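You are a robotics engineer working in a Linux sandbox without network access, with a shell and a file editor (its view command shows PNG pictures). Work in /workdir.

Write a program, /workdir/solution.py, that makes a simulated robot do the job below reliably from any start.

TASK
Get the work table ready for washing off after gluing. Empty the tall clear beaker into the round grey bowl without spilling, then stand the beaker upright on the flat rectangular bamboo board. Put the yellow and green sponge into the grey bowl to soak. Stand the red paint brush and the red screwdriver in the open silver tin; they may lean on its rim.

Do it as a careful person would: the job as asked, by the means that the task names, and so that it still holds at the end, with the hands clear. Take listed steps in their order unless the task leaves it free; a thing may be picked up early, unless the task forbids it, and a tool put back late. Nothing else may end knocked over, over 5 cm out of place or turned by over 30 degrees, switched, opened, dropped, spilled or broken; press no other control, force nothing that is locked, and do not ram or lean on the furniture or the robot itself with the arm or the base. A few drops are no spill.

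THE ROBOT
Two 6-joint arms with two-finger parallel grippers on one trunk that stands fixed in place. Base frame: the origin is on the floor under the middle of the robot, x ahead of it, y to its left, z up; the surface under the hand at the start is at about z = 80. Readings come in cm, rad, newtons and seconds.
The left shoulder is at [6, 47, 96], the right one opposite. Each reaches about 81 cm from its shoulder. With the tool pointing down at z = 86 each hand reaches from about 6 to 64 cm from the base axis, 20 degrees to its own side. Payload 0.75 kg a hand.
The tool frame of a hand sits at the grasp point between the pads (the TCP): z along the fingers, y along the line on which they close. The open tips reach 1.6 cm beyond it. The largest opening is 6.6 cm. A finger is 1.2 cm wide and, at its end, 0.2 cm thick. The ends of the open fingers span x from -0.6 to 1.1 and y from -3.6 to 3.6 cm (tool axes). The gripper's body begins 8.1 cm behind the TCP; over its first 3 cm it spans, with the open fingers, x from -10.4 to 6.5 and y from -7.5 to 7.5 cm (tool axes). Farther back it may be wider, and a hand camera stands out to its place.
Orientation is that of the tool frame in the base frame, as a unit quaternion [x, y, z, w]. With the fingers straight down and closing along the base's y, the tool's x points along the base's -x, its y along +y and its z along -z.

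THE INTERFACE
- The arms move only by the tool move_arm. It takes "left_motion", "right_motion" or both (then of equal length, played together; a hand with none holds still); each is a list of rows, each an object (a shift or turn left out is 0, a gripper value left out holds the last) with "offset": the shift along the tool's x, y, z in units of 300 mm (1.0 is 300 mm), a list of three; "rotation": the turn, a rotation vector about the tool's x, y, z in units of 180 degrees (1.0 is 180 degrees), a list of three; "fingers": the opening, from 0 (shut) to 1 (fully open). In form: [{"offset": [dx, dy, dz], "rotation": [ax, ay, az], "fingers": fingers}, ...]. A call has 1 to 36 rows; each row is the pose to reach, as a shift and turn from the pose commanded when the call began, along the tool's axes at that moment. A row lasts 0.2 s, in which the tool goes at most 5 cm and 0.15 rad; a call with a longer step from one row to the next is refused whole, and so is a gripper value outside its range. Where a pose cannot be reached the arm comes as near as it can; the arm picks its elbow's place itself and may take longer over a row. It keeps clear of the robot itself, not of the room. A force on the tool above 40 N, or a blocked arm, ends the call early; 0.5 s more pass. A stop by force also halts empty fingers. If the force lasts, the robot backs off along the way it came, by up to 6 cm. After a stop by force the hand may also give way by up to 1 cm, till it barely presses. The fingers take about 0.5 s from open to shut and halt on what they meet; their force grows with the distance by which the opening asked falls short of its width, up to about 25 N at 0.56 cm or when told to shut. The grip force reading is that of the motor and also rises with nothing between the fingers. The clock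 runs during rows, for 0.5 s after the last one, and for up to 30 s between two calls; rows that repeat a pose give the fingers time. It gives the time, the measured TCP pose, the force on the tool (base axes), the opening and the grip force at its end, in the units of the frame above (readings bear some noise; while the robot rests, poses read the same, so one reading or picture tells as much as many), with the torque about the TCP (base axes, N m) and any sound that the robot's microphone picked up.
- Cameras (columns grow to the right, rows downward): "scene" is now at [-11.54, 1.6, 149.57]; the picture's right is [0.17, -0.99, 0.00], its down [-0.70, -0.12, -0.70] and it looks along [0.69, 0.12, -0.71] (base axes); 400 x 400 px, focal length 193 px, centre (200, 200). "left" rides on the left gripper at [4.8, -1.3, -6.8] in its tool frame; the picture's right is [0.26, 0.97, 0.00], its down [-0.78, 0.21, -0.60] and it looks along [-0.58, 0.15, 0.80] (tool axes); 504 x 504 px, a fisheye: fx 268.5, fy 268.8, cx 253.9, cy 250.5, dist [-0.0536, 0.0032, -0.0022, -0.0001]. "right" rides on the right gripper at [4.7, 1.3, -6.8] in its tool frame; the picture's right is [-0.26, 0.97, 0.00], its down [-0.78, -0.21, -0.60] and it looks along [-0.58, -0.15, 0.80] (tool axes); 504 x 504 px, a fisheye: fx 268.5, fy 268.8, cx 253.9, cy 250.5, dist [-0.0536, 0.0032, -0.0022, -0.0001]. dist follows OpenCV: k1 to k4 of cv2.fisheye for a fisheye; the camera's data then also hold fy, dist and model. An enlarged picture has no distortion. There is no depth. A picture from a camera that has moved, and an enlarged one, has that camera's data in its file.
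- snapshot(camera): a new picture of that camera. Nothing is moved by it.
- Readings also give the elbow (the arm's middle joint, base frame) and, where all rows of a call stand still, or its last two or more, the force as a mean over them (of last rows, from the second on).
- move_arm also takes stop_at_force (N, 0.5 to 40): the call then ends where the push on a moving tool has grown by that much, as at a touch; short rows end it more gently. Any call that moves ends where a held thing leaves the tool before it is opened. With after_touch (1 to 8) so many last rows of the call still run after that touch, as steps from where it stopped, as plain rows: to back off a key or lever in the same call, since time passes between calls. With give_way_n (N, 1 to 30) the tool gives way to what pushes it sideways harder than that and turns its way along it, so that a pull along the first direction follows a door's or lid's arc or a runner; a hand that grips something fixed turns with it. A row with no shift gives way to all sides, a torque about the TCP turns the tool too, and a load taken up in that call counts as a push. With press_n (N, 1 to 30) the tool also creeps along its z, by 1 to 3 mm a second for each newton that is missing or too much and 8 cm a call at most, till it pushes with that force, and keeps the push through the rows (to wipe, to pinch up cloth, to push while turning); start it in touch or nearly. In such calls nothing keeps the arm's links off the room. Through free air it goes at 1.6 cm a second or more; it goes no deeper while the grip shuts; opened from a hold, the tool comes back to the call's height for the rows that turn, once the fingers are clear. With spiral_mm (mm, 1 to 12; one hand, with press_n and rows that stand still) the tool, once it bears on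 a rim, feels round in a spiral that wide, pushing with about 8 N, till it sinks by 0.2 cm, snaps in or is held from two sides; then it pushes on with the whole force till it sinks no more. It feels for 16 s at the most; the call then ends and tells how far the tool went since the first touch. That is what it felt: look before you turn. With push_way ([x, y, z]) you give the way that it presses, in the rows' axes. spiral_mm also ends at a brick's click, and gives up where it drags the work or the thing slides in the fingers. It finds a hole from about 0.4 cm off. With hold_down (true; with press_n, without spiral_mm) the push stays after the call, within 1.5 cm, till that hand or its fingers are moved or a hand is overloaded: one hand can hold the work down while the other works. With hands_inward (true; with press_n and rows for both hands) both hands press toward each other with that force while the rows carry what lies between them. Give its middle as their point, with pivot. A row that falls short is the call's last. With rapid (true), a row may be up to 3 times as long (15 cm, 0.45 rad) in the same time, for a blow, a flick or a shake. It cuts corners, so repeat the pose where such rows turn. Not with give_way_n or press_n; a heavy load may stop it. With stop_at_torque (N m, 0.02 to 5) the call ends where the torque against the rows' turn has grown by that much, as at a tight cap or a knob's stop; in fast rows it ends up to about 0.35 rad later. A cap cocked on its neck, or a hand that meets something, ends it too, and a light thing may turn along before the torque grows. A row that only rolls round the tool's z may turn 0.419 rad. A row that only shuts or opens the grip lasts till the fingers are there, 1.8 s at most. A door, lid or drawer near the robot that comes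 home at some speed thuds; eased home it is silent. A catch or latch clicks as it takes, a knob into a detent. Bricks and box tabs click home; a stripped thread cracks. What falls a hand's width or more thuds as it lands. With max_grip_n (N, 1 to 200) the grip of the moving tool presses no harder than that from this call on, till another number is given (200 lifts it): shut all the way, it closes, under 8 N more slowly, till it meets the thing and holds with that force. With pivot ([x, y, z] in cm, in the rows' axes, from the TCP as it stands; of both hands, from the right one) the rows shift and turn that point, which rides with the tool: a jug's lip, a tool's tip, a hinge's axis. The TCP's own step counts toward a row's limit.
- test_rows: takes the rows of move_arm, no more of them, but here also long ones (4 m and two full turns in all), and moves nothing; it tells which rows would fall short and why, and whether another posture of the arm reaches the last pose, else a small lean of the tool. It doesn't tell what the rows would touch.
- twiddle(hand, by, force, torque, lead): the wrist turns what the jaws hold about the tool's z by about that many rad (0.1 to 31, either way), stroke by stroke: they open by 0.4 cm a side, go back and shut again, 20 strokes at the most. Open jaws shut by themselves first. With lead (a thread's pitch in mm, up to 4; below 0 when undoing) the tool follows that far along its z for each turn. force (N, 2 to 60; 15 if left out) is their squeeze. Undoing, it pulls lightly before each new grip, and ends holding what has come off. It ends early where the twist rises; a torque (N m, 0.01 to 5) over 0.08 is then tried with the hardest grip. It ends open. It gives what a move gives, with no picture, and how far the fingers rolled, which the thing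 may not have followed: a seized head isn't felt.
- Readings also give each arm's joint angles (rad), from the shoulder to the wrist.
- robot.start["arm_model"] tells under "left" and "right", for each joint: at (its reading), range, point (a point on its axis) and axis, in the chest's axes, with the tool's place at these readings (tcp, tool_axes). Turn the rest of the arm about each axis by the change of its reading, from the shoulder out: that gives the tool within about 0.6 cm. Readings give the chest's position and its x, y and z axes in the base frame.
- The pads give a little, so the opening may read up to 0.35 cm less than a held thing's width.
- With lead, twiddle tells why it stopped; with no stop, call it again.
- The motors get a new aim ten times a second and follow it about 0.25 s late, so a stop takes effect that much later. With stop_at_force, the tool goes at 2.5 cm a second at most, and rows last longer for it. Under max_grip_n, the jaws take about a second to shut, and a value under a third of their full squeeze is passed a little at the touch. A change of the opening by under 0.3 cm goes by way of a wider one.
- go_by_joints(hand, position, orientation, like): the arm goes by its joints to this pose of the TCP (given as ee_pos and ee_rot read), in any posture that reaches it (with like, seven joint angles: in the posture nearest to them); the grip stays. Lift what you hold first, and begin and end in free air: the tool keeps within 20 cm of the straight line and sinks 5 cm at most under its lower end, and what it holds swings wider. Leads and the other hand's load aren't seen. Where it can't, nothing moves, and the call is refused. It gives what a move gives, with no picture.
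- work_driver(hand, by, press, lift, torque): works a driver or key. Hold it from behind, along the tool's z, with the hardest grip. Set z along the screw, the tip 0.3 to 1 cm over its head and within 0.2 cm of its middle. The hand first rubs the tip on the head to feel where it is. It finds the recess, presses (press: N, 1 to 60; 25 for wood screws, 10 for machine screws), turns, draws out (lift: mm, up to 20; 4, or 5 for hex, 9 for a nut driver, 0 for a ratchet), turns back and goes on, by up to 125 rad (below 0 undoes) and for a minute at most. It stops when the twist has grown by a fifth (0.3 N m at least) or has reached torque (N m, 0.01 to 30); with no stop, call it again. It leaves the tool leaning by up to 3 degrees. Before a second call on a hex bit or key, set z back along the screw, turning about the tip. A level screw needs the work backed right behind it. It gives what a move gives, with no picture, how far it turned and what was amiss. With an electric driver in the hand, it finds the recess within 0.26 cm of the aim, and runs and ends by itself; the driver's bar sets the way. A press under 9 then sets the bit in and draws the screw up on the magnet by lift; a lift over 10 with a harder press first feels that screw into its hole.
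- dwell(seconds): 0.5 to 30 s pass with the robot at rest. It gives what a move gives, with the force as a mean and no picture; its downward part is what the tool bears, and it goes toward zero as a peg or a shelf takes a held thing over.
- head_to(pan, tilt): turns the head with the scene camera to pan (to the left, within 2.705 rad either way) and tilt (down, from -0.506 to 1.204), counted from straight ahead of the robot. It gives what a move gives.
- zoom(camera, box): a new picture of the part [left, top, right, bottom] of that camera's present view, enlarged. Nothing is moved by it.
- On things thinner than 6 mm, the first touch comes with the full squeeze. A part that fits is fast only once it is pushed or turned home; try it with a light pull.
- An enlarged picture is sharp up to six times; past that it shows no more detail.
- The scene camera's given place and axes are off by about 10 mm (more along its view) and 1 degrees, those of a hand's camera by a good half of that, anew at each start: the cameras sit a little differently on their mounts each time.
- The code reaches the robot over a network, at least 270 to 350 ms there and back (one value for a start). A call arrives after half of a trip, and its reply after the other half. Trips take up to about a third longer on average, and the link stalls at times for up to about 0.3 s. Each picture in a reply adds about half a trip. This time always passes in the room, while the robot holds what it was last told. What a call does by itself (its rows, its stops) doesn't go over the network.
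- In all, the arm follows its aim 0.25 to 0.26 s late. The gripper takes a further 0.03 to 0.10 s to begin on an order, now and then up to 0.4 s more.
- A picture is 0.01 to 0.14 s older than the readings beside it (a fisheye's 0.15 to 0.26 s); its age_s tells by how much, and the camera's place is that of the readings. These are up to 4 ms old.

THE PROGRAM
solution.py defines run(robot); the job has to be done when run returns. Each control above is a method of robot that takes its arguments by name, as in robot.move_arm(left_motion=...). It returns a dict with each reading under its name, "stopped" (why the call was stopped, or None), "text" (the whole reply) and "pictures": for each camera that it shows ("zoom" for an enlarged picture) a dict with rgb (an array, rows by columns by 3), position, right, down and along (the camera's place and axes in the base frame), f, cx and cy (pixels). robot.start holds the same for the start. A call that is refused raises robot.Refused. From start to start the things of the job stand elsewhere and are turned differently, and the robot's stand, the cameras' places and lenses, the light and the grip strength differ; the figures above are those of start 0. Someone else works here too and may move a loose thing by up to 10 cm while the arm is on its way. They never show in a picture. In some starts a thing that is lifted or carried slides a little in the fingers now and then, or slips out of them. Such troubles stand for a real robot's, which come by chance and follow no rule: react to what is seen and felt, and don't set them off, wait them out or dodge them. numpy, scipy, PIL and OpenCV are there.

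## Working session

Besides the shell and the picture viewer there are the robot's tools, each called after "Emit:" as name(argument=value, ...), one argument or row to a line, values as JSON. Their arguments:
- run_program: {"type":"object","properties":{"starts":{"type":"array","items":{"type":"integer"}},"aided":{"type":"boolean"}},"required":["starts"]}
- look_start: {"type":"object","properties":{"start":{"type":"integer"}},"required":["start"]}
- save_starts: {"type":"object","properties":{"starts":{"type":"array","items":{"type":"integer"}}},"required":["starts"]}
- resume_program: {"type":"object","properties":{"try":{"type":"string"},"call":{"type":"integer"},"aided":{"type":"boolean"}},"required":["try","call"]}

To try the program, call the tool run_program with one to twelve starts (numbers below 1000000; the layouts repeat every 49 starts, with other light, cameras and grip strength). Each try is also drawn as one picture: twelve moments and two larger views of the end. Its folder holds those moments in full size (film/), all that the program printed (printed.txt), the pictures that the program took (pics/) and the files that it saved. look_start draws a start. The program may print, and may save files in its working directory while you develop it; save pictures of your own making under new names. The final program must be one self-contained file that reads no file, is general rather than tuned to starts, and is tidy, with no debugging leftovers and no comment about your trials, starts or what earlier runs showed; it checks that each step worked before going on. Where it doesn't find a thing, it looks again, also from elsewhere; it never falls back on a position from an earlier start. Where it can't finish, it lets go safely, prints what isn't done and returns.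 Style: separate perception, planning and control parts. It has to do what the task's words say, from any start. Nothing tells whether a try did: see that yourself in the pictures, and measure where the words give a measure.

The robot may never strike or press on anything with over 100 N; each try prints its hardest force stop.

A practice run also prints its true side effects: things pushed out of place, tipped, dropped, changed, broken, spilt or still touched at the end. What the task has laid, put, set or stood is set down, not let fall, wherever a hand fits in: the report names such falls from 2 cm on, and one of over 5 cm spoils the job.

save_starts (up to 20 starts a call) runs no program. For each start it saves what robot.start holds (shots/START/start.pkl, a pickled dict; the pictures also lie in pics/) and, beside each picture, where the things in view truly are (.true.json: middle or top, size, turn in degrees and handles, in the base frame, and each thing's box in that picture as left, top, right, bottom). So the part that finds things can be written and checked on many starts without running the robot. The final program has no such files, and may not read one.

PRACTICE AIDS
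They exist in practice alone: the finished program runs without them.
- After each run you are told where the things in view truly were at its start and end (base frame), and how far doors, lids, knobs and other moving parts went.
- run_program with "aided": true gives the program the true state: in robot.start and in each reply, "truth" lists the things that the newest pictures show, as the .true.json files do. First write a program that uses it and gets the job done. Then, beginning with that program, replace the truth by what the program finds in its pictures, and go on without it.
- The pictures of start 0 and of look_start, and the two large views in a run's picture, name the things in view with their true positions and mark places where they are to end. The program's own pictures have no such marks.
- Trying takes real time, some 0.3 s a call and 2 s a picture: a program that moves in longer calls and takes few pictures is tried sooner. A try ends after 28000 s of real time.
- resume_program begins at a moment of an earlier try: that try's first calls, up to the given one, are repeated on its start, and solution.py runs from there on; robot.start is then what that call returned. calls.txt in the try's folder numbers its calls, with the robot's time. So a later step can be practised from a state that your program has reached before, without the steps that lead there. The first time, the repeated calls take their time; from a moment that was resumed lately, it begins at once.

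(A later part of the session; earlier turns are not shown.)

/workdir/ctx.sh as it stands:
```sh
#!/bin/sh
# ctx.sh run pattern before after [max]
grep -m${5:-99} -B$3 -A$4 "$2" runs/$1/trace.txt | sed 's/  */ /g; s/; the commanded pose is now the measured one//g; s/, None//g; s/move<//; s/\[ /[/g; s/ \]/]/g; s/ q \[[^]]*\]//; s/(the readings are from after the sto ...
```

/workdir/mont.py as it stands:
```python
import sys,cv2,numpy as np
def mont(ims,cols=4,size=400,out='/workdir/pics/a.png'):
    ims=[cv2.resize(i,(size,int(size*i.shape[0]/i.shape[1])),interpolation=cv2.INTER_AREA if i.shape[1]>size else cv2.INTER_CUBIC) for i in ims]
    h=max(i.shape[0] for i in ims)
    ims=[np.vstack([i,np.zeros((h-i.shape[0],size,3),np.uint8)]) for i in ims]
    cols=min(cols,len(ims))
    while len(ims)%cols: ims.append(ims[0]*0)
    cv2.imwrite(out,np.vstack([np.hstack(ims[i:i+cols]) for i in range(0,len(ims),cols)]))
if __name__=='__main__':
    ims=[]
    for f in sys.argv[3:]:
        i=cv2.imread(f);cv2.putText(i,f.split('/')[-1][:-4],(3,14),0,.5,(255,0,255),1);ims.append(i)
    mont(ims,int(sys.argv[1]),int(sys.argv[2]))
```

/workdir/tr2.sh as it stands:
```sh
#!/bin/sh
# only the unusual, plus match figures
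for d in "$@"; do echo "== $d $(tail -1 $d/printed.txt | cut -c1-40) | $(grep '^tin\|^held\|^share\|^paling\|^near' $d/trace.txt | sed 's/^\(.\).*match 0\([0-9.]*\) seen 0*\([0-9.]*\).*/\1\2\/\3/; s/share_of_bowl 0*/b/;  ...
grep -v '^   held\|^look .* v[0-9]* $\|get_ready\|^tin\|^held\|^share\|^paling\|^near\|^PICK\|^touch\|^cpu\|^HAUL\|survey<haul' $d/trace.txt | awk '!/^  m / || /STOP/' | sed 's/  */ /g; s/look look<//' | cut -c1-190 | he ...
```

Emit:
run_program(
  starts=[2044,2049,3001,3002,3003,3004,3005,3006,3007,3008,3009,3010],
)

```text
start 2044: the program ran to its end; ended at 361 s after 202 calls; force stops 0; side effects: none; picture: runs/050_start2044/film.png
truly, at the start (base frame, cm): tall plastic beaker middle [34.4, 24.8, 86.0], turned 12.0 degrees; grey water bowl middle [55.0, 30.0, 83.0], turned -90.0 degrees; bamboo panel middle [37.6, 49.7, 80.9], turned 90.0 degrees; sponge middle [49.9, 7.3, 81.6]; paint brush middle [35.7, -2.2, 80.6], turned -38.0 degrees; brush tin middle [49.8, -13.9, 84.2], turned -55.0 degrees; red screwdriver middle [34.9, -21.2, 81.1], turned -148.0 degrees
truly, at the end (base frame, cm): tall plastic beaker middle [37.8, 48.5, 87.9], turned 69.0 degrees; grey water bowl middle [55.0, 30.0, 83.0], turned -90.0 degrees; bamboo panel middle [37.6, 49.7, 80.9], turned 90.0 degrees; sponge middle [55.8, 30.1, 82.0]; paint brush middle [52.2, -12.0, 88.0], turned -141.0 degrees; brush tin middle [50.3, -13.6, 84.2], turned -54.0 degrees; grey sander stand middle [71.7, 181.6, 37.5], turned -90.0 degrees; red screwdriver middle [50.3, -13.8, 86.6], turned -144.0 degrees
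truly, parts that move: long trigger clamp trigger turns from 0 (shut) to 22 (open) degrees: -0 at the start, -0 to -0 on the way, -0 at the end; green trigger clamp jaw slides from 0 (shut) to 150 (open) mm: 120 at the start, 120 to 120 on the way, 120 at the end; green trigger clamp trigger turns from 0 (shut) to 22 (open) degrees: -0 at the start, -0 to -0 on the way, -0 at the end; green trigger clamp release button slides from 0 (shut) to 5 (open) mm: -0 at the start, -0 to -0 on the way, -0 at the end; front parallel clamp handle turns from -2880 (shut) to 2880 (open) degrees: 0 at the start, 0 to 0 on the way, 0 at the end; front parallel clamp release button slides from 0 (shut) to 5 (open) mm: -0 at the start, -0 to -0 on the way, -0 at the end; front parallel clamp jaw slides from 0 (shut) to 600 (open) mm: 444.9 at the start, 444.9 to 444.9 on the way, 444.9 at the end; side parallel clamp jaw slides from 0 (shut) to 660 (open) mm: 626.3 at the start, 626.3 to 626.3 on the way, 626.3 at the end
Trouble: the screwdriver is no longer between the fingers.
The job is done.

start 2049: the program ran to its end; ended at 326 s after 173 calls; force stops 0; side effects: none; picture: runs/050_start2049/film.png
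truly, at the start (base frame, cm): tall plastic beaker middle [36.9, 20.6, 86.0], turned 22.0 degrees; grey water bowl middle [55.0, 25.0, 83.0], turned -90.0 degrees; bamboo panel middle [46.0, 45.0, 80.9], turned 6.0 degrees; sponge middle [47.0, 4.2, 81.6]; paint brush middle [39.8, -18.9, 80.6], turned 83.0 degrees; brush tin middle [51.3, -16.6, 84.2], turned 83.0 degrees; red screwdriver middle [37.9, -37.5, 81.1], turned -128.0 degrees
truly, at the end (base frame, cm): tall plastic beaker middle [46.1, 44.9, 87.9], turned 61.0 degrees; grey water bowl middle [55.0, 25.0, 83.0], turned -90.0 degrees; bamboo panel middle [46.0, 45.0, 80.9], turned 6.0 degrees; sponge middle [54.9, 24.0, 82.0]; paint brush middle [53.4, -14.9, 87.6], turned -142.0 degrees; brush tin middle [51.7, -16.3, 84.2], turned 82.0 degrees; red screwdriver middle [51.1, -16.3, 86.7], turned -141.0 degrees; front parallel clamp handle middle [31.3, 67.7, 84.4], turned to 0.0 degrees (shut -2880.0, open 2880.0)
truly, parts that move: long trigger clamp jaw slides from 0 (shut) to 610 (open) mm: 444.8 at the start, 444.8 to 444.8 on the way, 444.8 at the end; front parallel clamp handle turns from -2880 (shut) to 2880 (open) degrees: 0 at the start, 0 to 0 on the way, 0 at the end; green trigger clamp jaw slides from 0 (shut) to 150 (open) mm: 120 at the start, 120 to 120 on the way, 120 at the end; green trigger clamp trigger turns from 0 (shut) to 22 (open) degrees: -0 at the start, -0 to -0 on the way, -0 at the end; green trigger clamp release button slides from 0 (shut) to 5 (open) mm: -0 at the start, -0 to -0 on the way, -0 at the end; front parallel clamp release button slides from 0 (shut) to 5 (open) mm: -0 at the start, -0 to -0 on the way, -0 at the end
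The job is done.

start 3001: the program ran to its end; ended at 333 s after 173 calls; force stops 0; side effects: none; picture: runs/050_start3001/film.png
truly, at the start (base frame, cm): tall plastic beaker middle [40.5, 21.1, 86.0], turned -100.0 degrees; grey water bowl middle [60.0, 30.0, 83.0], turned -90.0 degrees; bamboo panel middle [53.4, 49.2, 80.9], turned 174.0 degrees; sponge middle [40.2, 10.3, 81.6]; paint brush middle [46.6, -3.6, 80.6], turned -76.0 degrees; brush tin middle [58.9, -12.6, 84.2], turned -93.0 degrees; grey sander stand middle [76.8, 181.6, 37.5], turned -90.0 degrees; red screwdriver middle [47.4, -24.1, 81.1], turned -43.0 degrees
truly, at the end (base frame, cm): tall plastic beaker middle [53.6, 49.3, 87.9], turned -63.0 degrees; grey water bowl middle [60.0, 30.0, 83.0], turned -90.0 degrees; bamboo panel middle [53.4, 49.2, 80.9], turned 174.0 degrees; sponge middle [60.3, 29.8, 82.0]; paint brush middle [61.0, -10.7, 88.0], turned -139.0 degrees; brush tin middle [59.2, -12.4, 84.2], turned -93.0 degrees; grey sander stand middle [76.8, 181.6, 37.5], turned -90.0 degrees; red screwdriver middle [59.2, -12.5, 86.5], turned -146.0 degrees
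truly, parts that move: long trigger clamp trigger turns from 0 (shut) to 22 (open) degrees: -0 at the start, -0 to -0 on the way, -0 at the end; green trigger clamp jaw slides from 0 (shut) to 150 (open) mm: 120 at the start, 120 to 120 on the way, 120 at the end; green trigger clamp trigger turns from 0 (shut) to 22 (open) degrees: -0 at the start, -0 to -0 on the way, -0 at the end; green trigger clamp release button slides from 0 (shut) to 5 (open) mm: -0 at the start, -0 to -0 on the way, -0 at the end; front parallel clamp handle turns from -2880 (shut) to 2880 (open) degrees: 0 at the start, 0 to 0 on the way, 0 at the end; front parallel clamp release button slides from 0 (shut) to 5 (open) mm: -0 at the start, -0 to -0 on the way, -0 at the end
The job is done.

start 3002: the program ran to its end; ended at 332 s after 173 calls; force stops 0; side effects: none; picture: runs/050_start3002/film.png
truly, at the start (base frame, cm): tall plastic beaker middle [41.3, 20.2, 86.0], turned 127.0 degrees; grey water bowl middle [60.0, 25.0, 83.0], turned -90.0 degrees; bamboo panel middle [54.2, 42.9, 80.9], turned -7.0 degrees; sponge middle [52.5, 3.1, 81.6]; paint brush middle [43.0, 2.1, 80.6], turned -91.0 degrees; brush tin middle [54.4, -14.4, 84.2], turned -155.0 degrees; red screwdriver middle [45.2, -29.4, 81.1], turned -177.0 degrees
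truly, at the end (base frame, cm): tall plastic beaker middle [53.8, 43.1, 87.9], turned -174.0 degrees; grey water bowl middle [59.9, 25.1, 83.0], turned -90.0 degrees; bamboo panel middle [54.2, 42.9, 80.9], turned -7.0 degrees; sponge middle [60.3, 25.7, 82.0]; paint brush middle [53.4, -12.6, 87.7], turned -57.0 degrees; brush tin middle [54.7, -14.6, 84.2], turned -155.0 degrees; grey sander stand middle [76.7, 176.6, 37.5], turned -90.0 degrees; red screwdriver middle [55.6, -14.7, 86.3], turned -122.0 degrees
truly, parts that move: long trigger clamp jaw slides from 0 (shut) to 610 (open) mm: 444.8 at the start, 444.8 to 444.8 on the way, 444.8 at the end; front parallel clamp handle turns from -2880 (shut) to 2880 (open) degrees: 0 at the start, 0 to 0 on the way, 0 at the end; green trigger clamp jaw slides from 0 (shut) to 150 (open) mm: 120 at the start, 120 to 120 on the way, 120 at the end; green trigger clamp trigger turns from 0 (shut) to 22 (open) degrees: -0 at the start, -0 to -0 on the way, -0 at the end; green trigger clamp release button slides from 0 (shut) to 5 (open) mm: -0 at the start, -0 to -0 on the way, -0 at the end; front parallel clamp release button slides from 0 (shut) to 5 (open) mm: -0 at the start, -0 to -0 on the way, -0 at the end
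The job is done.

start 3003: the program ran to its end; ended at 346 s after 178 calls; force stops 0; side effects: none; picture: runs/050_start3003/film.png
truly, at the start (base frame, cm): tall plastic beaker middle [40.6, 23.2, 86.0], turned -171.0 degrees; grey water bowl middle [60.0, 25.0, 83.0], turned -90.0 degrees; bamboo panel middle [41.9, 42.6, 80.9], turned 98.0 degrees; sponge middle [51.0, 5.9, 81.6]; paint brush middle [45.7, -21.4, 80.6], turned 168.0 degrees; brush tin middle [55.8, -5.5, 84.2], turned 170.0 degrees; grey sander stand middle [76.7, 176.6, 37.5], turned -90.0 degrees; red screwdriver middle [50.7, -33.2, 81.1], turned -127.0 degrees
truly, at the end (base frame, cm): tall plastic beaker middle [41.9, 42.4, 87.9], turned -152.0 degrees; grey water bowl middle [60.0, 25.0, 83.0], turned -90.0 degrees; bamboo panel middle [41.9, 42.6, 80.9], turned 98.0 degrees; sponge middle [60.0, 24.1, 82.0]; paint brush middle [57.7, -3.2, 87.9], turned -130.0 degrees; brush tin middle [56.2, -5.1, 84.2], turned 170.0 degrees; grey sander stand middle [76.7, 176.6, 37.5], turned -90.0 degrees; red screwdriver middle [56.8, -5.7, 86.4], turned -154.0 degrees; long trigger clamp release button middle [31.3, 71.7, 108.1], slid to -0.0 (shut 0.0, open 0.5); long trigger clamp trigger middle [31.3, 73.7, 112.8], turned to -0.0 degrees (shut 0.0, open 22.0); long trigger clamp jaw middle [31.3, 77.9, 107.8], slid to 44.48 (shut 0.0, open 61.0)
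truly, parts that move: long trigger clamp trigger turns from 0 (shut) to 22 (open) degrees: -0 at the start, -0 to -0 on the way, -0 at the end; long trigger clamp jaw slides from 0 (shut) to 610 (open) mm: 444.8 at the start, 444.8 to 444.8 on the way, 444.8 at the end; long trigger clamp release button slides from 0 (shut) to 5 (open) mm: -0 at the start, -0 to -0 on the way, -0 at the end; front parallel clamp handle turns from -2880 (shut) to 2880 (open) degrees: 0 at the start, 0 to 0 on the way, 0 at the end; green trigger clamp jaw slides from 0 (shut) to 150 (open) mm: 120 at the start, 120 to 120 on the way, 120 at the end; green trigger clamp trigger turns from 0 (shut) to 22 (open) degrees: -0 at the start, -0 to -0 on the way, -0 at the end; green trigger clamp release button slides from 0 (shut) to 5 (open) mm: -0 at the start, -0 to -0 on the way, -0 at the end; front parallel clamp release button slides from 0 (shut) to 5 (open) mm: -0 at the start, -0 to -0 on the way, -0 at the end
The job is done.

start 3004: the program ran to its end; ended at 371 s after 194 calls; force stops 0; side effects: none; picture: runs/050_start3004/film.png
truly, at the start (base frame, cm): tall plastic beaker middle [44.5, 22.9, 86.0], turned -112.0 degrees; grey water bowl middle [60.0, 30.0, 83.0], turned -90.0 degrees; bamboo panel middle [55.5, 46.3, 80.9], turned -2.0 degrees; sponge middle [49.3, 10.8, 81.6]; paint brush middle [42.7, 0.3, 80.6], turned 163.0 degrees; brush tin middle [57.2, -8.1, 84.2], turned 3.0 degrees; red screwdriver middle [54.2, -20.5, 81.1], turned -45.0 degrees
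truly, at the end (base frame, cm): tall plastic beaker middle [55.0, 46.5, 87.9], turned -19.0 degrees; grey water bowl middle [60.0, 30.0, 83.0], turned -90.0 degrees; bamboo panel middle [55.5, 46.3, 80.9], turned -2.0 degrees; sponge middle [60.3, 30.2, 82.0]; paint brush middle [59.8, -9.3, 87.7], turned 153.0 degrees; brush tin middle [57.8, -8.3, 84.2], turned 9.0 degrees; red screwdriver middle [57.3, -7.2, 86.5], turned -148.0 degrees
truly, parts that move: green trigger clamp jaw slides from 0 (shut) to 150 (open) mm: 120 at the start, 120 to 120 on the way, 120 at the end; green trigger clamp trigger turns from 0 (shut) to 22 (open) degrees: -0 at the start, -0 to -0 on the way, -0 at the end; green trigger clamp release button slides from 0 (shut) to 5 (open) mm: -0 at the start, -0 to -0 on the way, -0 at the end; front parallel clamp handle turns from -2880 (shut) to 2880 (open) degrees: 0 at the start, 0 to 0 on the way, 0 at the end; front parallel clamp release button slides from 0 (shut) to 5 (open) mm: -0 at the start, -0 to -0 on the way, -0 at the end; drill switch turns from -12 (shut) to 12 (open) degrees: -12 at the start, -12 to -12 on the way, -12 at the end
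Trouble: the paint brush is no longer between the fingers.
The job is done.

start 3005: the program ran to its end; ended at 277 s after 150 calls; force stops 0; side effects: none; picture: runs/050_start3005/film.png
truly, at the start (base frame, cm): tall plastic beaker middle [40.4, 24.0, 86.0], turned -76.0 degrees; grey water bowl middle [55.0, 25.0, 83.0], turned -90.0 degrees; bamboo panel middle [48.3, 44.8, 80.9], turned 177.0 degrees; sponge middle [45.9, 5.5, 81.6]; paint brush middle [40.8, -24.8, 80.6], turned 130.0 degrees; brush tin middle [52.3, -10.8, 84.2], turned -137.0 degrees; grey sander stand middle [71.7, 176.6, 37.5], turned -90.0 degrees; red screwdriver middle [53.9, -31.6, 81.1], turned -61.0 degrees; maple glue block middle [62.0, 5.0, 81.6], turned 0.0 degrees
truly, at the end (base frame, cm): tall plastic beaker middle [48.4, 45.2, 87.9], turned -60.0 degrees; grey water bowl middle [55.0, 25.0, 83.0], turned -90.0 degrees; bamboo panel middle [48.3, 44.8, 80.9], turned 177.0 degrees; sponge middle [54.7, 24.9, 82.0]; paint brush middle [46.7, -29.0, 80.6], turned 144.0 degrees; brush tin middle [52.3, -10.8, 84.2], turned -137.0 degrees; red screwdriver middle [53.9, -31.6, 81.1], turned -61.0 degrees; front parallel clamp handle middle [31.3, 67.7, 84.4], turned to 0.0 degrees (shut -2880.0, open 2880.0)
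truly, parts that move: front parallel clamp handle turns from -2880 (shut) to 2880 (open) degrees: 0 at the start, 0 to 0 on the way, 0 at the end; green trigger clamp jaw slides from 0 (shut) to 150 (open) mm: 120 at the start, 120 to 120 on the way, 120 at the end; green trigger clamp trigger turns from 0 (shut) to 22 (open) degrees: -0 at the start, -0 to -0 on the way, -0 at the end; green trigger clamp release button slides from 0 (shut) to 5 (open) mm: -0 at the start, -0 to -0 on the way, -0 at the end
Trouble: the paint brush is no longer between the fingers.
Trouble: the paint brush is no longer between the fingers.
Trouble: there is no free grip on the paint brush.
Trouble: there is no free grip on the paint brush.
Trouble: there is no free grip on the paint brush.
Not done: stand the paint brush in the tin; stand the screwdriver in the tin; see that everything has stayed in place.

start 3006: the program ran to its end; ended at 318 s after 175 calls; force stops 0; side effects: none; picture: runs/050_start3006/film.png
truly, at the start (base frame, cm): tall plastic beaker middle [40.3, 28.2, 86.0], turned -3.0 degrees; grey water bowl middle [55.0, 30.0, 83.0], turned -90.0 degrees; bamboo panel middle [38.4, 48.3, 80.9], turned -17.0 degrees; sponge middle [43.2, 12.5, 81.6]; paint brush middle [34.6, -8.9, 80.6], turned -121.0 degrees; brush tin middle [46.2, -10.6, 84.2], turned 173.0 degrees; red screwdriver middle [49.3, -30.9, 81.1], turned -164.0 degrees; maple glue block middle [62.0, 10.0, 81.6], turned 0.0 degrees
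truly, at the end (base frame, cm): tall plastic beaker middle [38.7, 47.6, 87.9], turned 38.0 degrees; grey water bowl middle [55.0, 30.0, 83.0], turned -90.0 degrees; bamboo panel middle [38.4, 48.3, 80.9], turned -17.0 degrees; sponge middle [54.9, 29.8, 82.0]; paint brush middle [46.7, -18.1, 87.9], turned -140.0 degrees; brush tin middle [44.7, -19.6, 84.2], turned 177.0 degrees; red screwdriver middle [44.7, -19.7, 86.5], turned -137.0 degrees
truly, parts that move: green trigger clamp jaw slides from 0 (shut) to 150 (open) mm: 120 at the start, 120 to 120 on the way, 120 at the end; green trigger clamp trigger turns from 0 (shut) to 22 (open) degrees: -0 at the start, -0 to -0 on the way, -0 at the end; green trigger clamp release button slides from 0 (shut) to 5 (open) mm: -0 at the start, -0 to -0 on the way, -0 at the end; front parallel clamp handle turns from -2880 (shut) to 2880 (open) degrees: 0 at the start, 0 to 0 on the way, 0 at the end; front parallel clamp release button slides from 0 (shut) to 5 (open) mm: -0 at the start, -0 to -0 on the way, -0 at the end; front parallel clamp jaw slides from 0 (shut) to 600 (open) mm: 444.9 at the start, 444.9 to 444.9 on the way, 444.9 at the end; side parallel clamp jaw slides from 0 (shut) to 660 (open) mm: 626.3 at the start, 626.3 to 626.3 on the way, 626.3 at the end; vice jaw slides from 0 (shut) to 80 (open) mm: -0 at the start, -0 to -0 on the way, -0 at the end
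The job is done.

start 3007: the program ran to its end; ended at 320 s after 170 calls; force stops 0; side effects: none; picture: runs/050_start3007/film.png
truly, at the start (base frame, cm): tall plastic beaker middle [36.3, 18.2, 86.0], turned -107.0 degrees; grey water bowl middle [55.0, 25.0, 83.0], turned -90.0 degrees; bamboo panel middle [45.7, 42.4, 80.9], turned 7.0 degrees; sponge middle [40.6, 4.5, 81.6]; paint brush middle [36.5, -4.9, 80.6], turned -4.0 degrees; brush tin middle [53.0, -11.4, 84.2], turned -116.0 degrees; grey sander stand middle [71.8, 176.6, 37.5], turned -90.0 degrees; red screwdriver middle [45.8, -25.5, 81.1], turned 102.0 degrees; maple glue block middle [62.0, 5.0, 81.6], turned 0.0 degrees
truly, at the end (base frame, cm): tall plastic beaker middle [45.8, 42.0, 87.9], turned -67.0 degrees; grey water bowl middle [55.0, 25.1, 83.0], turned -90.0 degrees; bamboo panel middle [45.7, 42.4, 80.9], turned 7.0 degrees; sponge middle [55.4, 26.0, 82.0]; paint brush middle [55.9, -9.8, 88.0], turned -149.0 degrees; brush tin middle [53.7, -11.0, 84.2], turned -116.0 degrees; red screwdriver middle [53.9, -11.4, 86.5], turned -150.0 degrees; front parallel clamp handle middle [31.3, 67.7, 84.4], turned to 0.0 degrees (shut -2880.0, open 2880.0)
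truly, parts that move: long trigger clamp trigger turns from 0 (shut) to 22 (open) degrees: -0 at the start, -0 to -0 on the way, -0 at the end; front parallel clamp handle turns from -2880 (shut) to 2880 (open) degrees: 0 at the start, 0 to 0 on the way, 0 at the end; green trigger clamp jaw slides from 0 (shut) to 150 (open) mm: 120 at the start, 120 to 120 on the way, 120 at the end; green trigger clamp trigger turns from 0 (shut) to 22 (open) degrees: -0 at the start, -0 to -0 on the way, -0 at the end; green trigger clamp release button slides from 0 (shut) to 5 (open) mm: -0 at the start, -0 to -0 on the way, -0 at the end
The job is done.

start 3008: the program ran to its end; ended at 322 s after 168 calls; force stops 0; side effects: none; picture: runs/050_start3008/film.png
truly, at the start (base frame, cm): tall plastic beaker middle [38.4, 20.1, 86.0], turned 123.0 degrees; grey water bowl middle [55.0, 25.0, 83.0], turned -90.0 degrees; bamboo panel middle [43.0, 40.0, 80.9], turned 0.0 degrees; sponge middle [40.1, 8.6, 81.6]; paint brush middle [33.3, -18.8, 80.6], turned 91.0 degrees; brush tin middle [49.3, -9.7, 84.2], turned 29.0 degrees; red screwdriver middle [53.0, -24.8, 81.1], turned 62.0 degrees
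truly, at the end (base frame, cm): tall plastic beaker middle [40.2, 40.3, 87.9], turned 155.0 degrees; grey water bowl middle [54.9, 24.9, 83.0], turned -90.0 degrees; bamboo panel middle [43.0, 40.0, 80.9], turned 0.0 degrees; sponge middle [54.5, 24.0, 82.0]; paint brush middle [51.4, -7.5, 87.9], turned -130.0 degrees; brush tin middle [49.8, -9.3, 84.2], turned 30.0 degrees; red screwdriver middle [50.4, -10.0, 86.5], turned -147.0 degrees; front parallel clamp handle middle [31.3, 67.7, 84.4], turned to 0.0 degrees (shut -2880.0, open 2880.0)
truly, parts that move: front parallel clamp handle turns from -2880 (shut) to 2880 (open) degrees: 0 at the start, 0 to 0 on the way, 0 at the end; green trigger clamp jaw slides from 0 (shut) to 150 (open) mm: 120 at the start, 120 to 120 on the way, 120 at the end; green trigger clamp trigger turns from 0 (shut) to 22 (open) degrees: -0 at the start, -0 to -0 on the way, -0 at the end; green trigger clamp release button slides from 0 (shut) to 5 (open) mm: -0 at the start, -0 to -0 on the way, -0 at the end; front parallel clamp release button slides from 0 (shut) to 5 (open) mm: -0 at the start, -0 to -0 on the way, -0 at the end
The job is done.

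start 3009: the program ran to its end; ended at 356 s after 185 calls; force stops 0; side effects: none; picture: runs/050_start3009/film.png
truly, at the start (base frame, cm): tall plastic beaker middle [45.7, 21.4, 86.0], turned -14.0 degrees; grey water bowl middle [60.0, 25.0, 83.0], turned -90.0 degrees; bamboo panel middle [54.7, 43.6, 80.9], turned 166.0 degrees; sponge middle [46.3, 6.6, 81.6]; paint brush middle [46.7, -4.7, 80.6], turned -5.0 degrees; brush tin middle [56.2, -15.1, 84.2], turned 153.0 degrees; grey sander stand middle [76.7, 176.6, 37.5], turned -90.0 degrees; red screwdriver middle [44.0, -28.8, 81.1], turned -133.0 degrees
truly, at the end (base frame, cm): tall plastic beaker middle [54.7, 43.9, 87.9], turned 67.0 degrees; grey water bowl middle [60.0, 25.0, 83.0], turned -90.0 degrees; bamboo panel middle [54.7, 43.6, 80.9], turned 166.0 degrees; sponge middle [60.9, 25.5, 82.0]; paint brush middle [58.6, -13.3, 88.0], turned -142.0 degrees; brush tin middle [56.6, -14.8, 84.2], turned 154.0 degrees; grey sander stand middle [76.7, 176.6, 37.5], turned -90.0 degrees; red screwdriver middle [56.5, -14.8, 86.6], turned -142.0 degrees; front parallel clamp handle middle [36.3, 67.7, 84.4], turned to 0.0 degrees (shut -2880.0, open 2880.0)
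truly, parts that move: front parallel clamp handle turns from -2880 (shut) to 2880 (open) degrees: 0 at the start, 0 to 0 on the way, 0 at the end; green trigger clamp jaw slides from 0 (shut) to 150 (open) mm: 120 at the start, 120 to 120 on the way, 120 at the end; green trigger clamp trigger turns from 0 (shut) to 22 (open) degrees: -0 at the start, -0 to -0 on the way, -0 at the end; green trigger clamp release button slides from 0 (shut) to 5 (open) mm: -0 at the start, -0 to -0 on the way, -0 at the end; front parallel clamp release button slides from 0 (shut) to 5 (open) mm: -0 at the start, -0 to -0 on the way, -0 at the end
The job is done.

start 3010: the program ran to its end; ended at 316 s after 171 calls; force stops 0; side effects: none; picture: runs/050_start3010/film.png
truly, at the start (base frame, cm): tall plastic beaker middle [37.4, 25.2, 86.0], turned 86.0 degrees; grey water bowl middle [55.0, 25.0, 83.0], turned -90.0 degrees; bamboo panel middle [37.8, 42.6, 80.9], turned -170.0 degrees; sponge middle [38.5, 11.6, 81.6]; paint brush middle [42.4, -8.2, 80.6], turned -115.0 degrees; brush tin middle [53.0, -9.0, 84.2], turned -90.0 degrees; grey sander stand middle [71.7, 176.6, 37.5], turned -90.0 degrees; red screwdriver middle [51.0, -21.8, 81.1], turned 165.0 degrees
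truly, at the end (base frame, cm): tall plastic beaker middle [37.9, 43.0, 87.9], turned 100.0 degrees; grey water bowl middle [55.0, 25.0, 83.0], turned -90.0 degrees; bamboo panel middle [37.8, 42.6, 80.9], turned -170.0 degrees; sponge middle [54.8, 24.0, 82.0]; paint brush middle [55.5, -7.7, 87.9], turned -153.0 degrees; brush tin middle [53.3, -8.8, 84.2], turned -90.0 degrees; red screwdriver middle [52.8, -8.1, 86.4], turned -128.0 degrees; front parallel clamp handle middle [31.3, 67.7, 84.4], turned to 0.0 degrees (shut -2880.0, open 2880.0)
truly, parts that move: long trigger clamp trigger turns from 0 (shut) to 22 (open) degrees: -0 at the start, -0 to -0 on the way, -0 at the end; long trigger clamp jaw slides from 0 (shut) to 610 (open) mm: 444.8 at the start, 444.8 to 444.8 on the way, 444.8 at the end; front parallel clamp handle turns from -2880 (shut) to 2880 (open) degrees: 0 at the start, 0 to 0 on the way, 0 at the end; green trigger clamp jaw slides from 0 (shut) to 150 (open) mm: 120 at the start, 120 to 120 on the way, 120 at the end; green trigger clamp trigger turns from 0 (shut) to 22 (open) degrees: -0 at the start, -0 to -0 on the way, -0 at the end; green trigger clamp release button slides from 0 (shut) to 5 (open) mm: -0 at the start, -0 to -0 on the way, -0 at the end; front parallel clamp release button slides from 0 (shut) to 5 (open) mm: -0 at the start, -0 to -0 on the way, -0 at the end; front parallel clamp jaw slides from 0 (shut) to 600 (open) mm: 444.9 at the start, 444.9 to 444.9 on the way, 444.9 at the end
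The job is done.
```

```bash
cd /workdir; ./tr2.sh runs/050_*; W=200 ./ctx.sh 050_start3005 "PICK paint" 0 16; ls runs/050_start3005
```

```text
== runs/050_start2044 The job is done. | p.33 n.98/.78 b1.0 b1.0 h.66/.96 h.77/.94 t.84/.54 h.74/.82 t.86/.49 t.75/.46 b1.0 p.34  cpu 23
 m r 256.7 move<pick_up<take [ 39.3 -18.5 92.7] err [-0. 0.21 0.49] F [3. 4. 2.] w 0.0 22.1 sp 47.0 STOP stopped in row 6 (right hand): the held thing left the tool; 
TROUBLE the screwdriver is no longer between the fingers
survey<recover v37 [('screwdriver', [35.0, -16.5, 81.1], -172)]
weak screwdriver v42 0.00 1.00
unmoved<pick_up v42 [('screwdriver', [38.1, -10.0, 81.1], -168)]
== runs/050_start2049 The job is done. | p.53 n.97/.77 b1.0 b1.0 h.68/.97 h.73/.95 t.84/.52 h.71/.86 t.79/.53 t.75/.43 b1.0 p.52  cpu 20
== runs/050_start3001 The job is done. | p.56 n.97/.72 n.97/.74 b1.0 b1.0 h.62/.81 t.86/.53 h.71/.75 h.81/.71 t.79/.51 t.82/.46 b1.0 p.54  cpu 24
== runs/050_start3002 The job is done. | p.52 n.96/.94 n.98/.95 b.96 b.97 h.72/.81 t.74/.59 h.83/.67 t.82/.71 t.69/.51 b.98 p.51  cpu 25
== runs/050_start3003 The job is done. | p.51 n.97/.66 b1.0 b1.0 h.71/.74 t.83/.56 h.81/.63 t.82/.58 t.70/.38 b1.0 p.51  cpu 25
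== runs/050_start3004 The job is done. | p.51 n.98/.74 b1.0 b1.0 h.73/.66 t.81/.62 h.81/.61 t.84/.36 t.73/.39 b1.0 p.5  cpu 21
 m l 174.8 move<pick_up<take [46.6 0. 93. ] err [-0.08 -0.45 1.22] F [ 5. -6. 3.] w 0.0 16.8 sp 56.9 STOP stopped in row 6 (left hand): the held thing left the tool; 
TROUBLE the paint brush is no longer between the fingers
survey<recover v23 [('paint brush', [45.3, 1.5, 80.6], 163)]
== runs/050_start3005 Not done: stand the paint brush in the t | p.55 n.97/.86 b1.0 b1.0  cpu 26
TROUBLE the paint brush is no longer between the fingers
survey<recover v28 [('paint brush', [41.5, -25.2, 80.6], 132)]
 m r 247.7 move<travel<bring [ 53.1 -10.2 112.7] err [ -7.89 -18.61 -19.45] F [ 0. 2. -1.] w 0.0 20.4 sp 46.1 STOP stopped in row 2 (right hand): the held thing left the tool; 
TROUBLE the paint brush is no longer between the fingers
survey<recover v35 [('paint brush', [46.9, -29.1, 80.6], 144)]
TROUBLE there is no free grip on the paint brush
TROUBLE there is no free grip on the paint brush
TROUBLE there is no free grip on the paint brush
== runs/050_start3006 The job is done. | p.52 n.95/.86 n.96/.87 b.99 b.99 h.66/.91 t.81/.58 h.82/.74 t.82/.52 t.76/.48 b1.0 p.5  cpu 18
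weak tin v21 0.53 0.55
unmoved<pick_up v21 [('tin', [44.8, -16.8, 84.2], 0)]
weak tin v22 0.61 1.00
unmoved<pick_up v22 [('tin', [44.1, -20.2, 84.2], 0)]
== runs/050_start3007 The job is done. | p.48 b.99 b1.0 h.73/.80 t.81/.54 h.75/.68 t.74/.45 t.74/.39 b.99 p.49  cpu 19
no hand calibration
no hand calibration
== runs/050_start3008 The job is done. | p.48 n.98/.86 b.99 b1.0 h.76/.76 t.80/.55 h.87/.67 t.73/.58 t.72/.42 b1.0 p.42  cpu 17
== runs/050_start3009 The job is done. | p.51 n.96/.69 n.97/.68 b.0 b1.0 b1.0 h.71/.83 t.75/.56 h.79/.64 t.86/.51 t.77/.49 b1.0 p.51  cpu 26
== runs/050_start3010 The job is done. | p.41 n.98/.90 n.97/.91 b1.0 b1.0 h.77/.70 t.83/.52 h.75/.70 t.71/.39 t.77/.40 b1.0 p.42  cpu 18
stayed<pick_up v23 [('screwdriver', [57.0, -23.4, 81.1], -17)]
unmoved<bring v24 [('screwdriver', [50.9, -21.8, 81.1], 164)]
PICK paint brush right cost 0.1 lean [-0. 0.]
 m l 183.3 travel<step_aside [24. 36. 114.] err [0.02 -0.01 -0.09] F [9. -4. 8.] w 6.59 0.1 sp 43.4 
 m r 187.2 travel<pick_up [44.1 -28.9 92.7] err [0.03 0.2 0.11] F [-12. -7. -1.] w 4.4 0.1 sp 45.4 
look look<unmoved<pick_up v25 
 m r 190.2 pick_up<take [44.1 -28.9 85.2] err [-0.17 0.17 -0.22] F [2. 2. 6.] w 4.4 0.0 sp 43.1 
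look look<unmoved<pick_up v26 
 m r 192.8 shift<pick_up [44.1 -28.9 82.9] err [-0.19 0.14 -0.24] F [2. 2. 6.] w 4.4 0.0 sp 42.7 
look look<stayed<pick_up v27 
 m r 195.0 shift<touch_down [44.1 -28.9 82.6] err [-0.23 0.13 -0.25] F [3. 1. 6.] w 4.4 0.0 sp 42.6 
 m r 196.3 shift<touch_down [44.1 -28.9 82.3] err [-0.25 0.11 -0.29] F [-0. 1. 5.] w 4.4 0.0 sp 42.6 
 m r 197.6 shift<touch_down [44.1 -28.9 82.] err [-0.23 0.13 -0.22] F [3. 0. 6.] w 4.4 0.0 sp 42.5 
 m r 198.9 shift<touch_down [44.1 -28.9 81.7] err [-0.23 0.13 -0.05] F [-1. -1. 11.] w 4.34 0.0 sp 42.5 
 m r 200.2 shift<touch_down [44.1 -28.9 81.4] err [-0.19 0.14 0.24] F [0. -1. 15.] w 4.27 0.0 sp 42.5 
 m r 201.6 ease_off<touch_down<pick_up [43.9 -28.7 81.7] err [-0.03 -0.03 -0.02] F [0. -1. 1.] w 4.29 0.0 sp 42.5 
touch 81.64 None
 m r 203.6 grip<pick_up<take [43.9 -28.7 81.7] err [-0.07 0.06 0.03] F [-1. 1. 1.] w 2.03 25.8 sp 42.5 
 m r 205.0 grip<pick_up<take [43.9 -28.7 81.7] err [-0.03 0.03 0.05] F [-6. -4. 1.] w 2.03 26.2 sp 42.5 
--
PICK paint brush right cost 0.4 lean [-0. 0.]
 m r 224.9 travel<pick_up [44.9 -28.9 92.7] err [0.08 0.09 0.13] F [-12. -6. -1.] w 4.4 0.1 sp 46.1 
look look<unmoved<pick_up v32 
 m r 228.0 pick_up<take [44.9 -28.9 85.2] err [-0.25 0. -0.24] F [4. 0. 6.] w 4.4 0.0 sp 43.6 
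look look<unmoved<pick_up v33 
 m r 230.4 shift<pick_up [44.9 -28.9 82.9] err [-0.19 0.04 -0.14] F [3. 1. 6.] w 4.4 0.1 sp 43.3 
look look<stayed<pick_up v34 
 m r 232.4 shift<touch_down [44.9 -28.9 82.6] err [-0.19 0.05 -0.24] F [3. 0. 6.] w 4.4 0.0 sp 43.3 
 m r 233.7 shift<touch_down [44.9 -28.9 82.3] err [-0.2 0.06 -0.25] F [3. 1. 6.] w 4.4 0.0 sp 43.2 
 m r 234.9 shift<touch_down [44.9 -28.9 82.] err [-0.17 0.02 -0.18] F [3. 1. 5.] w 4.4 0.1 sp 43.2 
 m r 236.2 shift<touch_down [44.9 -28.9 81.7] err [-0.14 0.07 -0.05] F [2. 1. 12.] w 4.34 0.0 sp 43.1 
 m r 237.4 shift<touch_down [44.9 -28.9 81.4] err [-0.1 0.08 0.23] F [4. 2. 18.] w 4.29 0.1 sp 43.2 
 m r 238.7 ease_off<touch_down<pick_up [44.8 -28.8 81.6] err [0.01 -0.02 0.04] F [-4. -3. 0.] w 4.3 0.0 sp 43.1 
touch 81.64 None
 m r 240.8 grip<pick_up<take [44.8 -28.8 81.6] err [0.01 0.11 0.09] F [-0. 0. 0.] w 2.06 26.3 sp 43.1 
 m r 242.1 grip<pick_up<take [44.8 -28.8 81.6] err [0.03 0.11 0.1] F [-1. 1. -0.] w 2.06 26.1 sp 43.1 
 m r 244.4 shift<pick_up [44.8 -28.8 85.1] err [0.16 0.09 0.27] F [-1. 0. -9.] w 2.06 25.7 sp 43.7 
calls.txt
film
film.png
fix.npy
pics
printed.txt
solution.py
trace.txt
v01_look.jpg
v02_look.jpg
v03_look.jpg
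v04_look.jpg
v05_look.jpg
v06_look.jpg
v07_look.jpg
v08_look.jpg
v09_look.jpg
v10_look.jpg
v11_look.jpg
v12_look.jpg
v13_look.jpg
v14_look.jpg
v15_look.jpg
v16_look.jpg
v17_look.jpg
v18_look.jpg
v19_look.jpg
v20_near.jpg
v21_look.jpg
v22_look.jpg
v23_look.jpg
v24_look.jpg
v25_look.jpg
v26_look.jpg
v27_look.jpg
v28_look.jpg
v29_look.jpg
v30_look.jpg
v31_look.jpg
v32_look.jpg
v33_look.jpg
v34_look.jpg
v35_look.jpg
v36_look.jpg
v37_look.jpg
v38_look.jpg
v39_look.jpg
v40_look.jpg
v41_look.jpg
v42_look.jpg
v43_look.jpg
v44_look.jpg
v45_look.jpg
v46_look.jpg
v47_look.jpg
v48_look.jpg
v49_look.jpg
v50_look.jpg
```

```bash
cd /workdir; W=200 ./ctx.sh 050_start3005 "TROUBLE the paint" 4 2; python3 mont.py 3 450 runs/050_start3005/v37_* runs/050_start3010/v23_* runs/050_start3006/v2[12]_* runs/050_start3007/pics/*left.png; ls runs/050_start3007/pics/ | grep -v json | tr '\n' ' '
```

```text
touch 81.64 None
 m r 203.6 grip<pick_up<take [43.9 -28.7 81.7] err [-0.07 0.06 0.03] F [-1. 1. 1.] w 2.03 25.8 sp 42.5 
 m r 205.0 grip<pick_up<take [43.9 -28.7 81.7] err [-0.03 0.03 0.05] F [-6. -4. 1.] w 2.03 26.2 sp 42.5 
 m r 207.2 shift<pick_up [43.9 -28.7 85.2] err [0.2 0.12 0.32] F [-1. -1. -9.] w 0.0 18.7 sp 43.2 
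TROUBLE the paint brush is no longer between the fingers
 m r 210.1 open<recover [43.9 -28.7 85.2] err [0.19 0.12 0.59] F [-1. -0. -9.] w 0.8 0.0 sp 43.3 
 m r 212.0 open<recover [43.9 -28.7 85.2] err [0.25 0.15 0.65] F [2. -0. -6.] w 4.4 0.1 sp 43.3 
--
 m r 242.1 grip<pick_up<take [44.8 -28.8 81.6] err [0.03 0.11 0.1] F [-1. 1. -0.] w 2.06 26.1 sp 43.1 
 m r 244.4 shift<pick_up [44.8 -28.8 85.1] err [0.16 0.09 0.27] F [-1. 0. -9.] w 2.06 25.7 sp 43.7 
 m r 246.6 pick_up<take [44.9 -28.9 92.7] err [0.12 -0.02 0.37] F [0. -1. -8.] w 2.21 1.4 sp 45.9 
 m r 247.7 travel<bring [53.1 -10.2 112.7] err [-7.89 -18.61 -19.45] F [0. 2. -1.] w 0.0 20.4 sp 46.1 STOP stopped in row 2 (right hand): the held thing left the tool; 
TROUBLE the paint brush is no longer between the fingers
 m r 251.4 open<recover [45.2 -28.8 93.3] err [-0.04 0.07 -0.04] F [4. 2. 0.] w 0.8 0.0 sp 46.1 
 m r 253.1 open<recover [45.2 -28.8 93.3] err [-0.01 0.06 0.04] F [-8. -4. -5.] w 4.4 0.1 sp 46.1 
000_left.png 000_right.png 000_scene.png 004_scene.png 005_zoom.png 006_zoom.png 007_zoom.png 008_zoom.png 009_zoom.png 010_zoom.png 013_zoom.png 015_zoom.png 018_zoom.png 026_zoom.png 028_zoom.png 038_zoom.png 043_zoom.png 054_zoom.png 057_zoom.png 058_left.png 060_zoom.png 063_left.png 076_zoom.png 081_zoom.png 093_zoom.png 094_zoom.png 098_zoom.png 100_zoom.png 102_zoom.png 118_zoom.png 121_zoom.png 122_zoom.png 124_zoom.png 133_zoom.png 143_zoom.png 144_zoom.png 145_zoom.png 149_zoom.png 151_zoom.png 153_zoom.png 168_zoom.png 171_zoom.png 172_zoom.png 174_zoom.png 183_zoom.png 192_zoom.png 193_zoom.png 194_zoom.png 197_zoom.png 198_zoom.png 199_zoom.png 200_zoom.png 201_zoom.png 
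```

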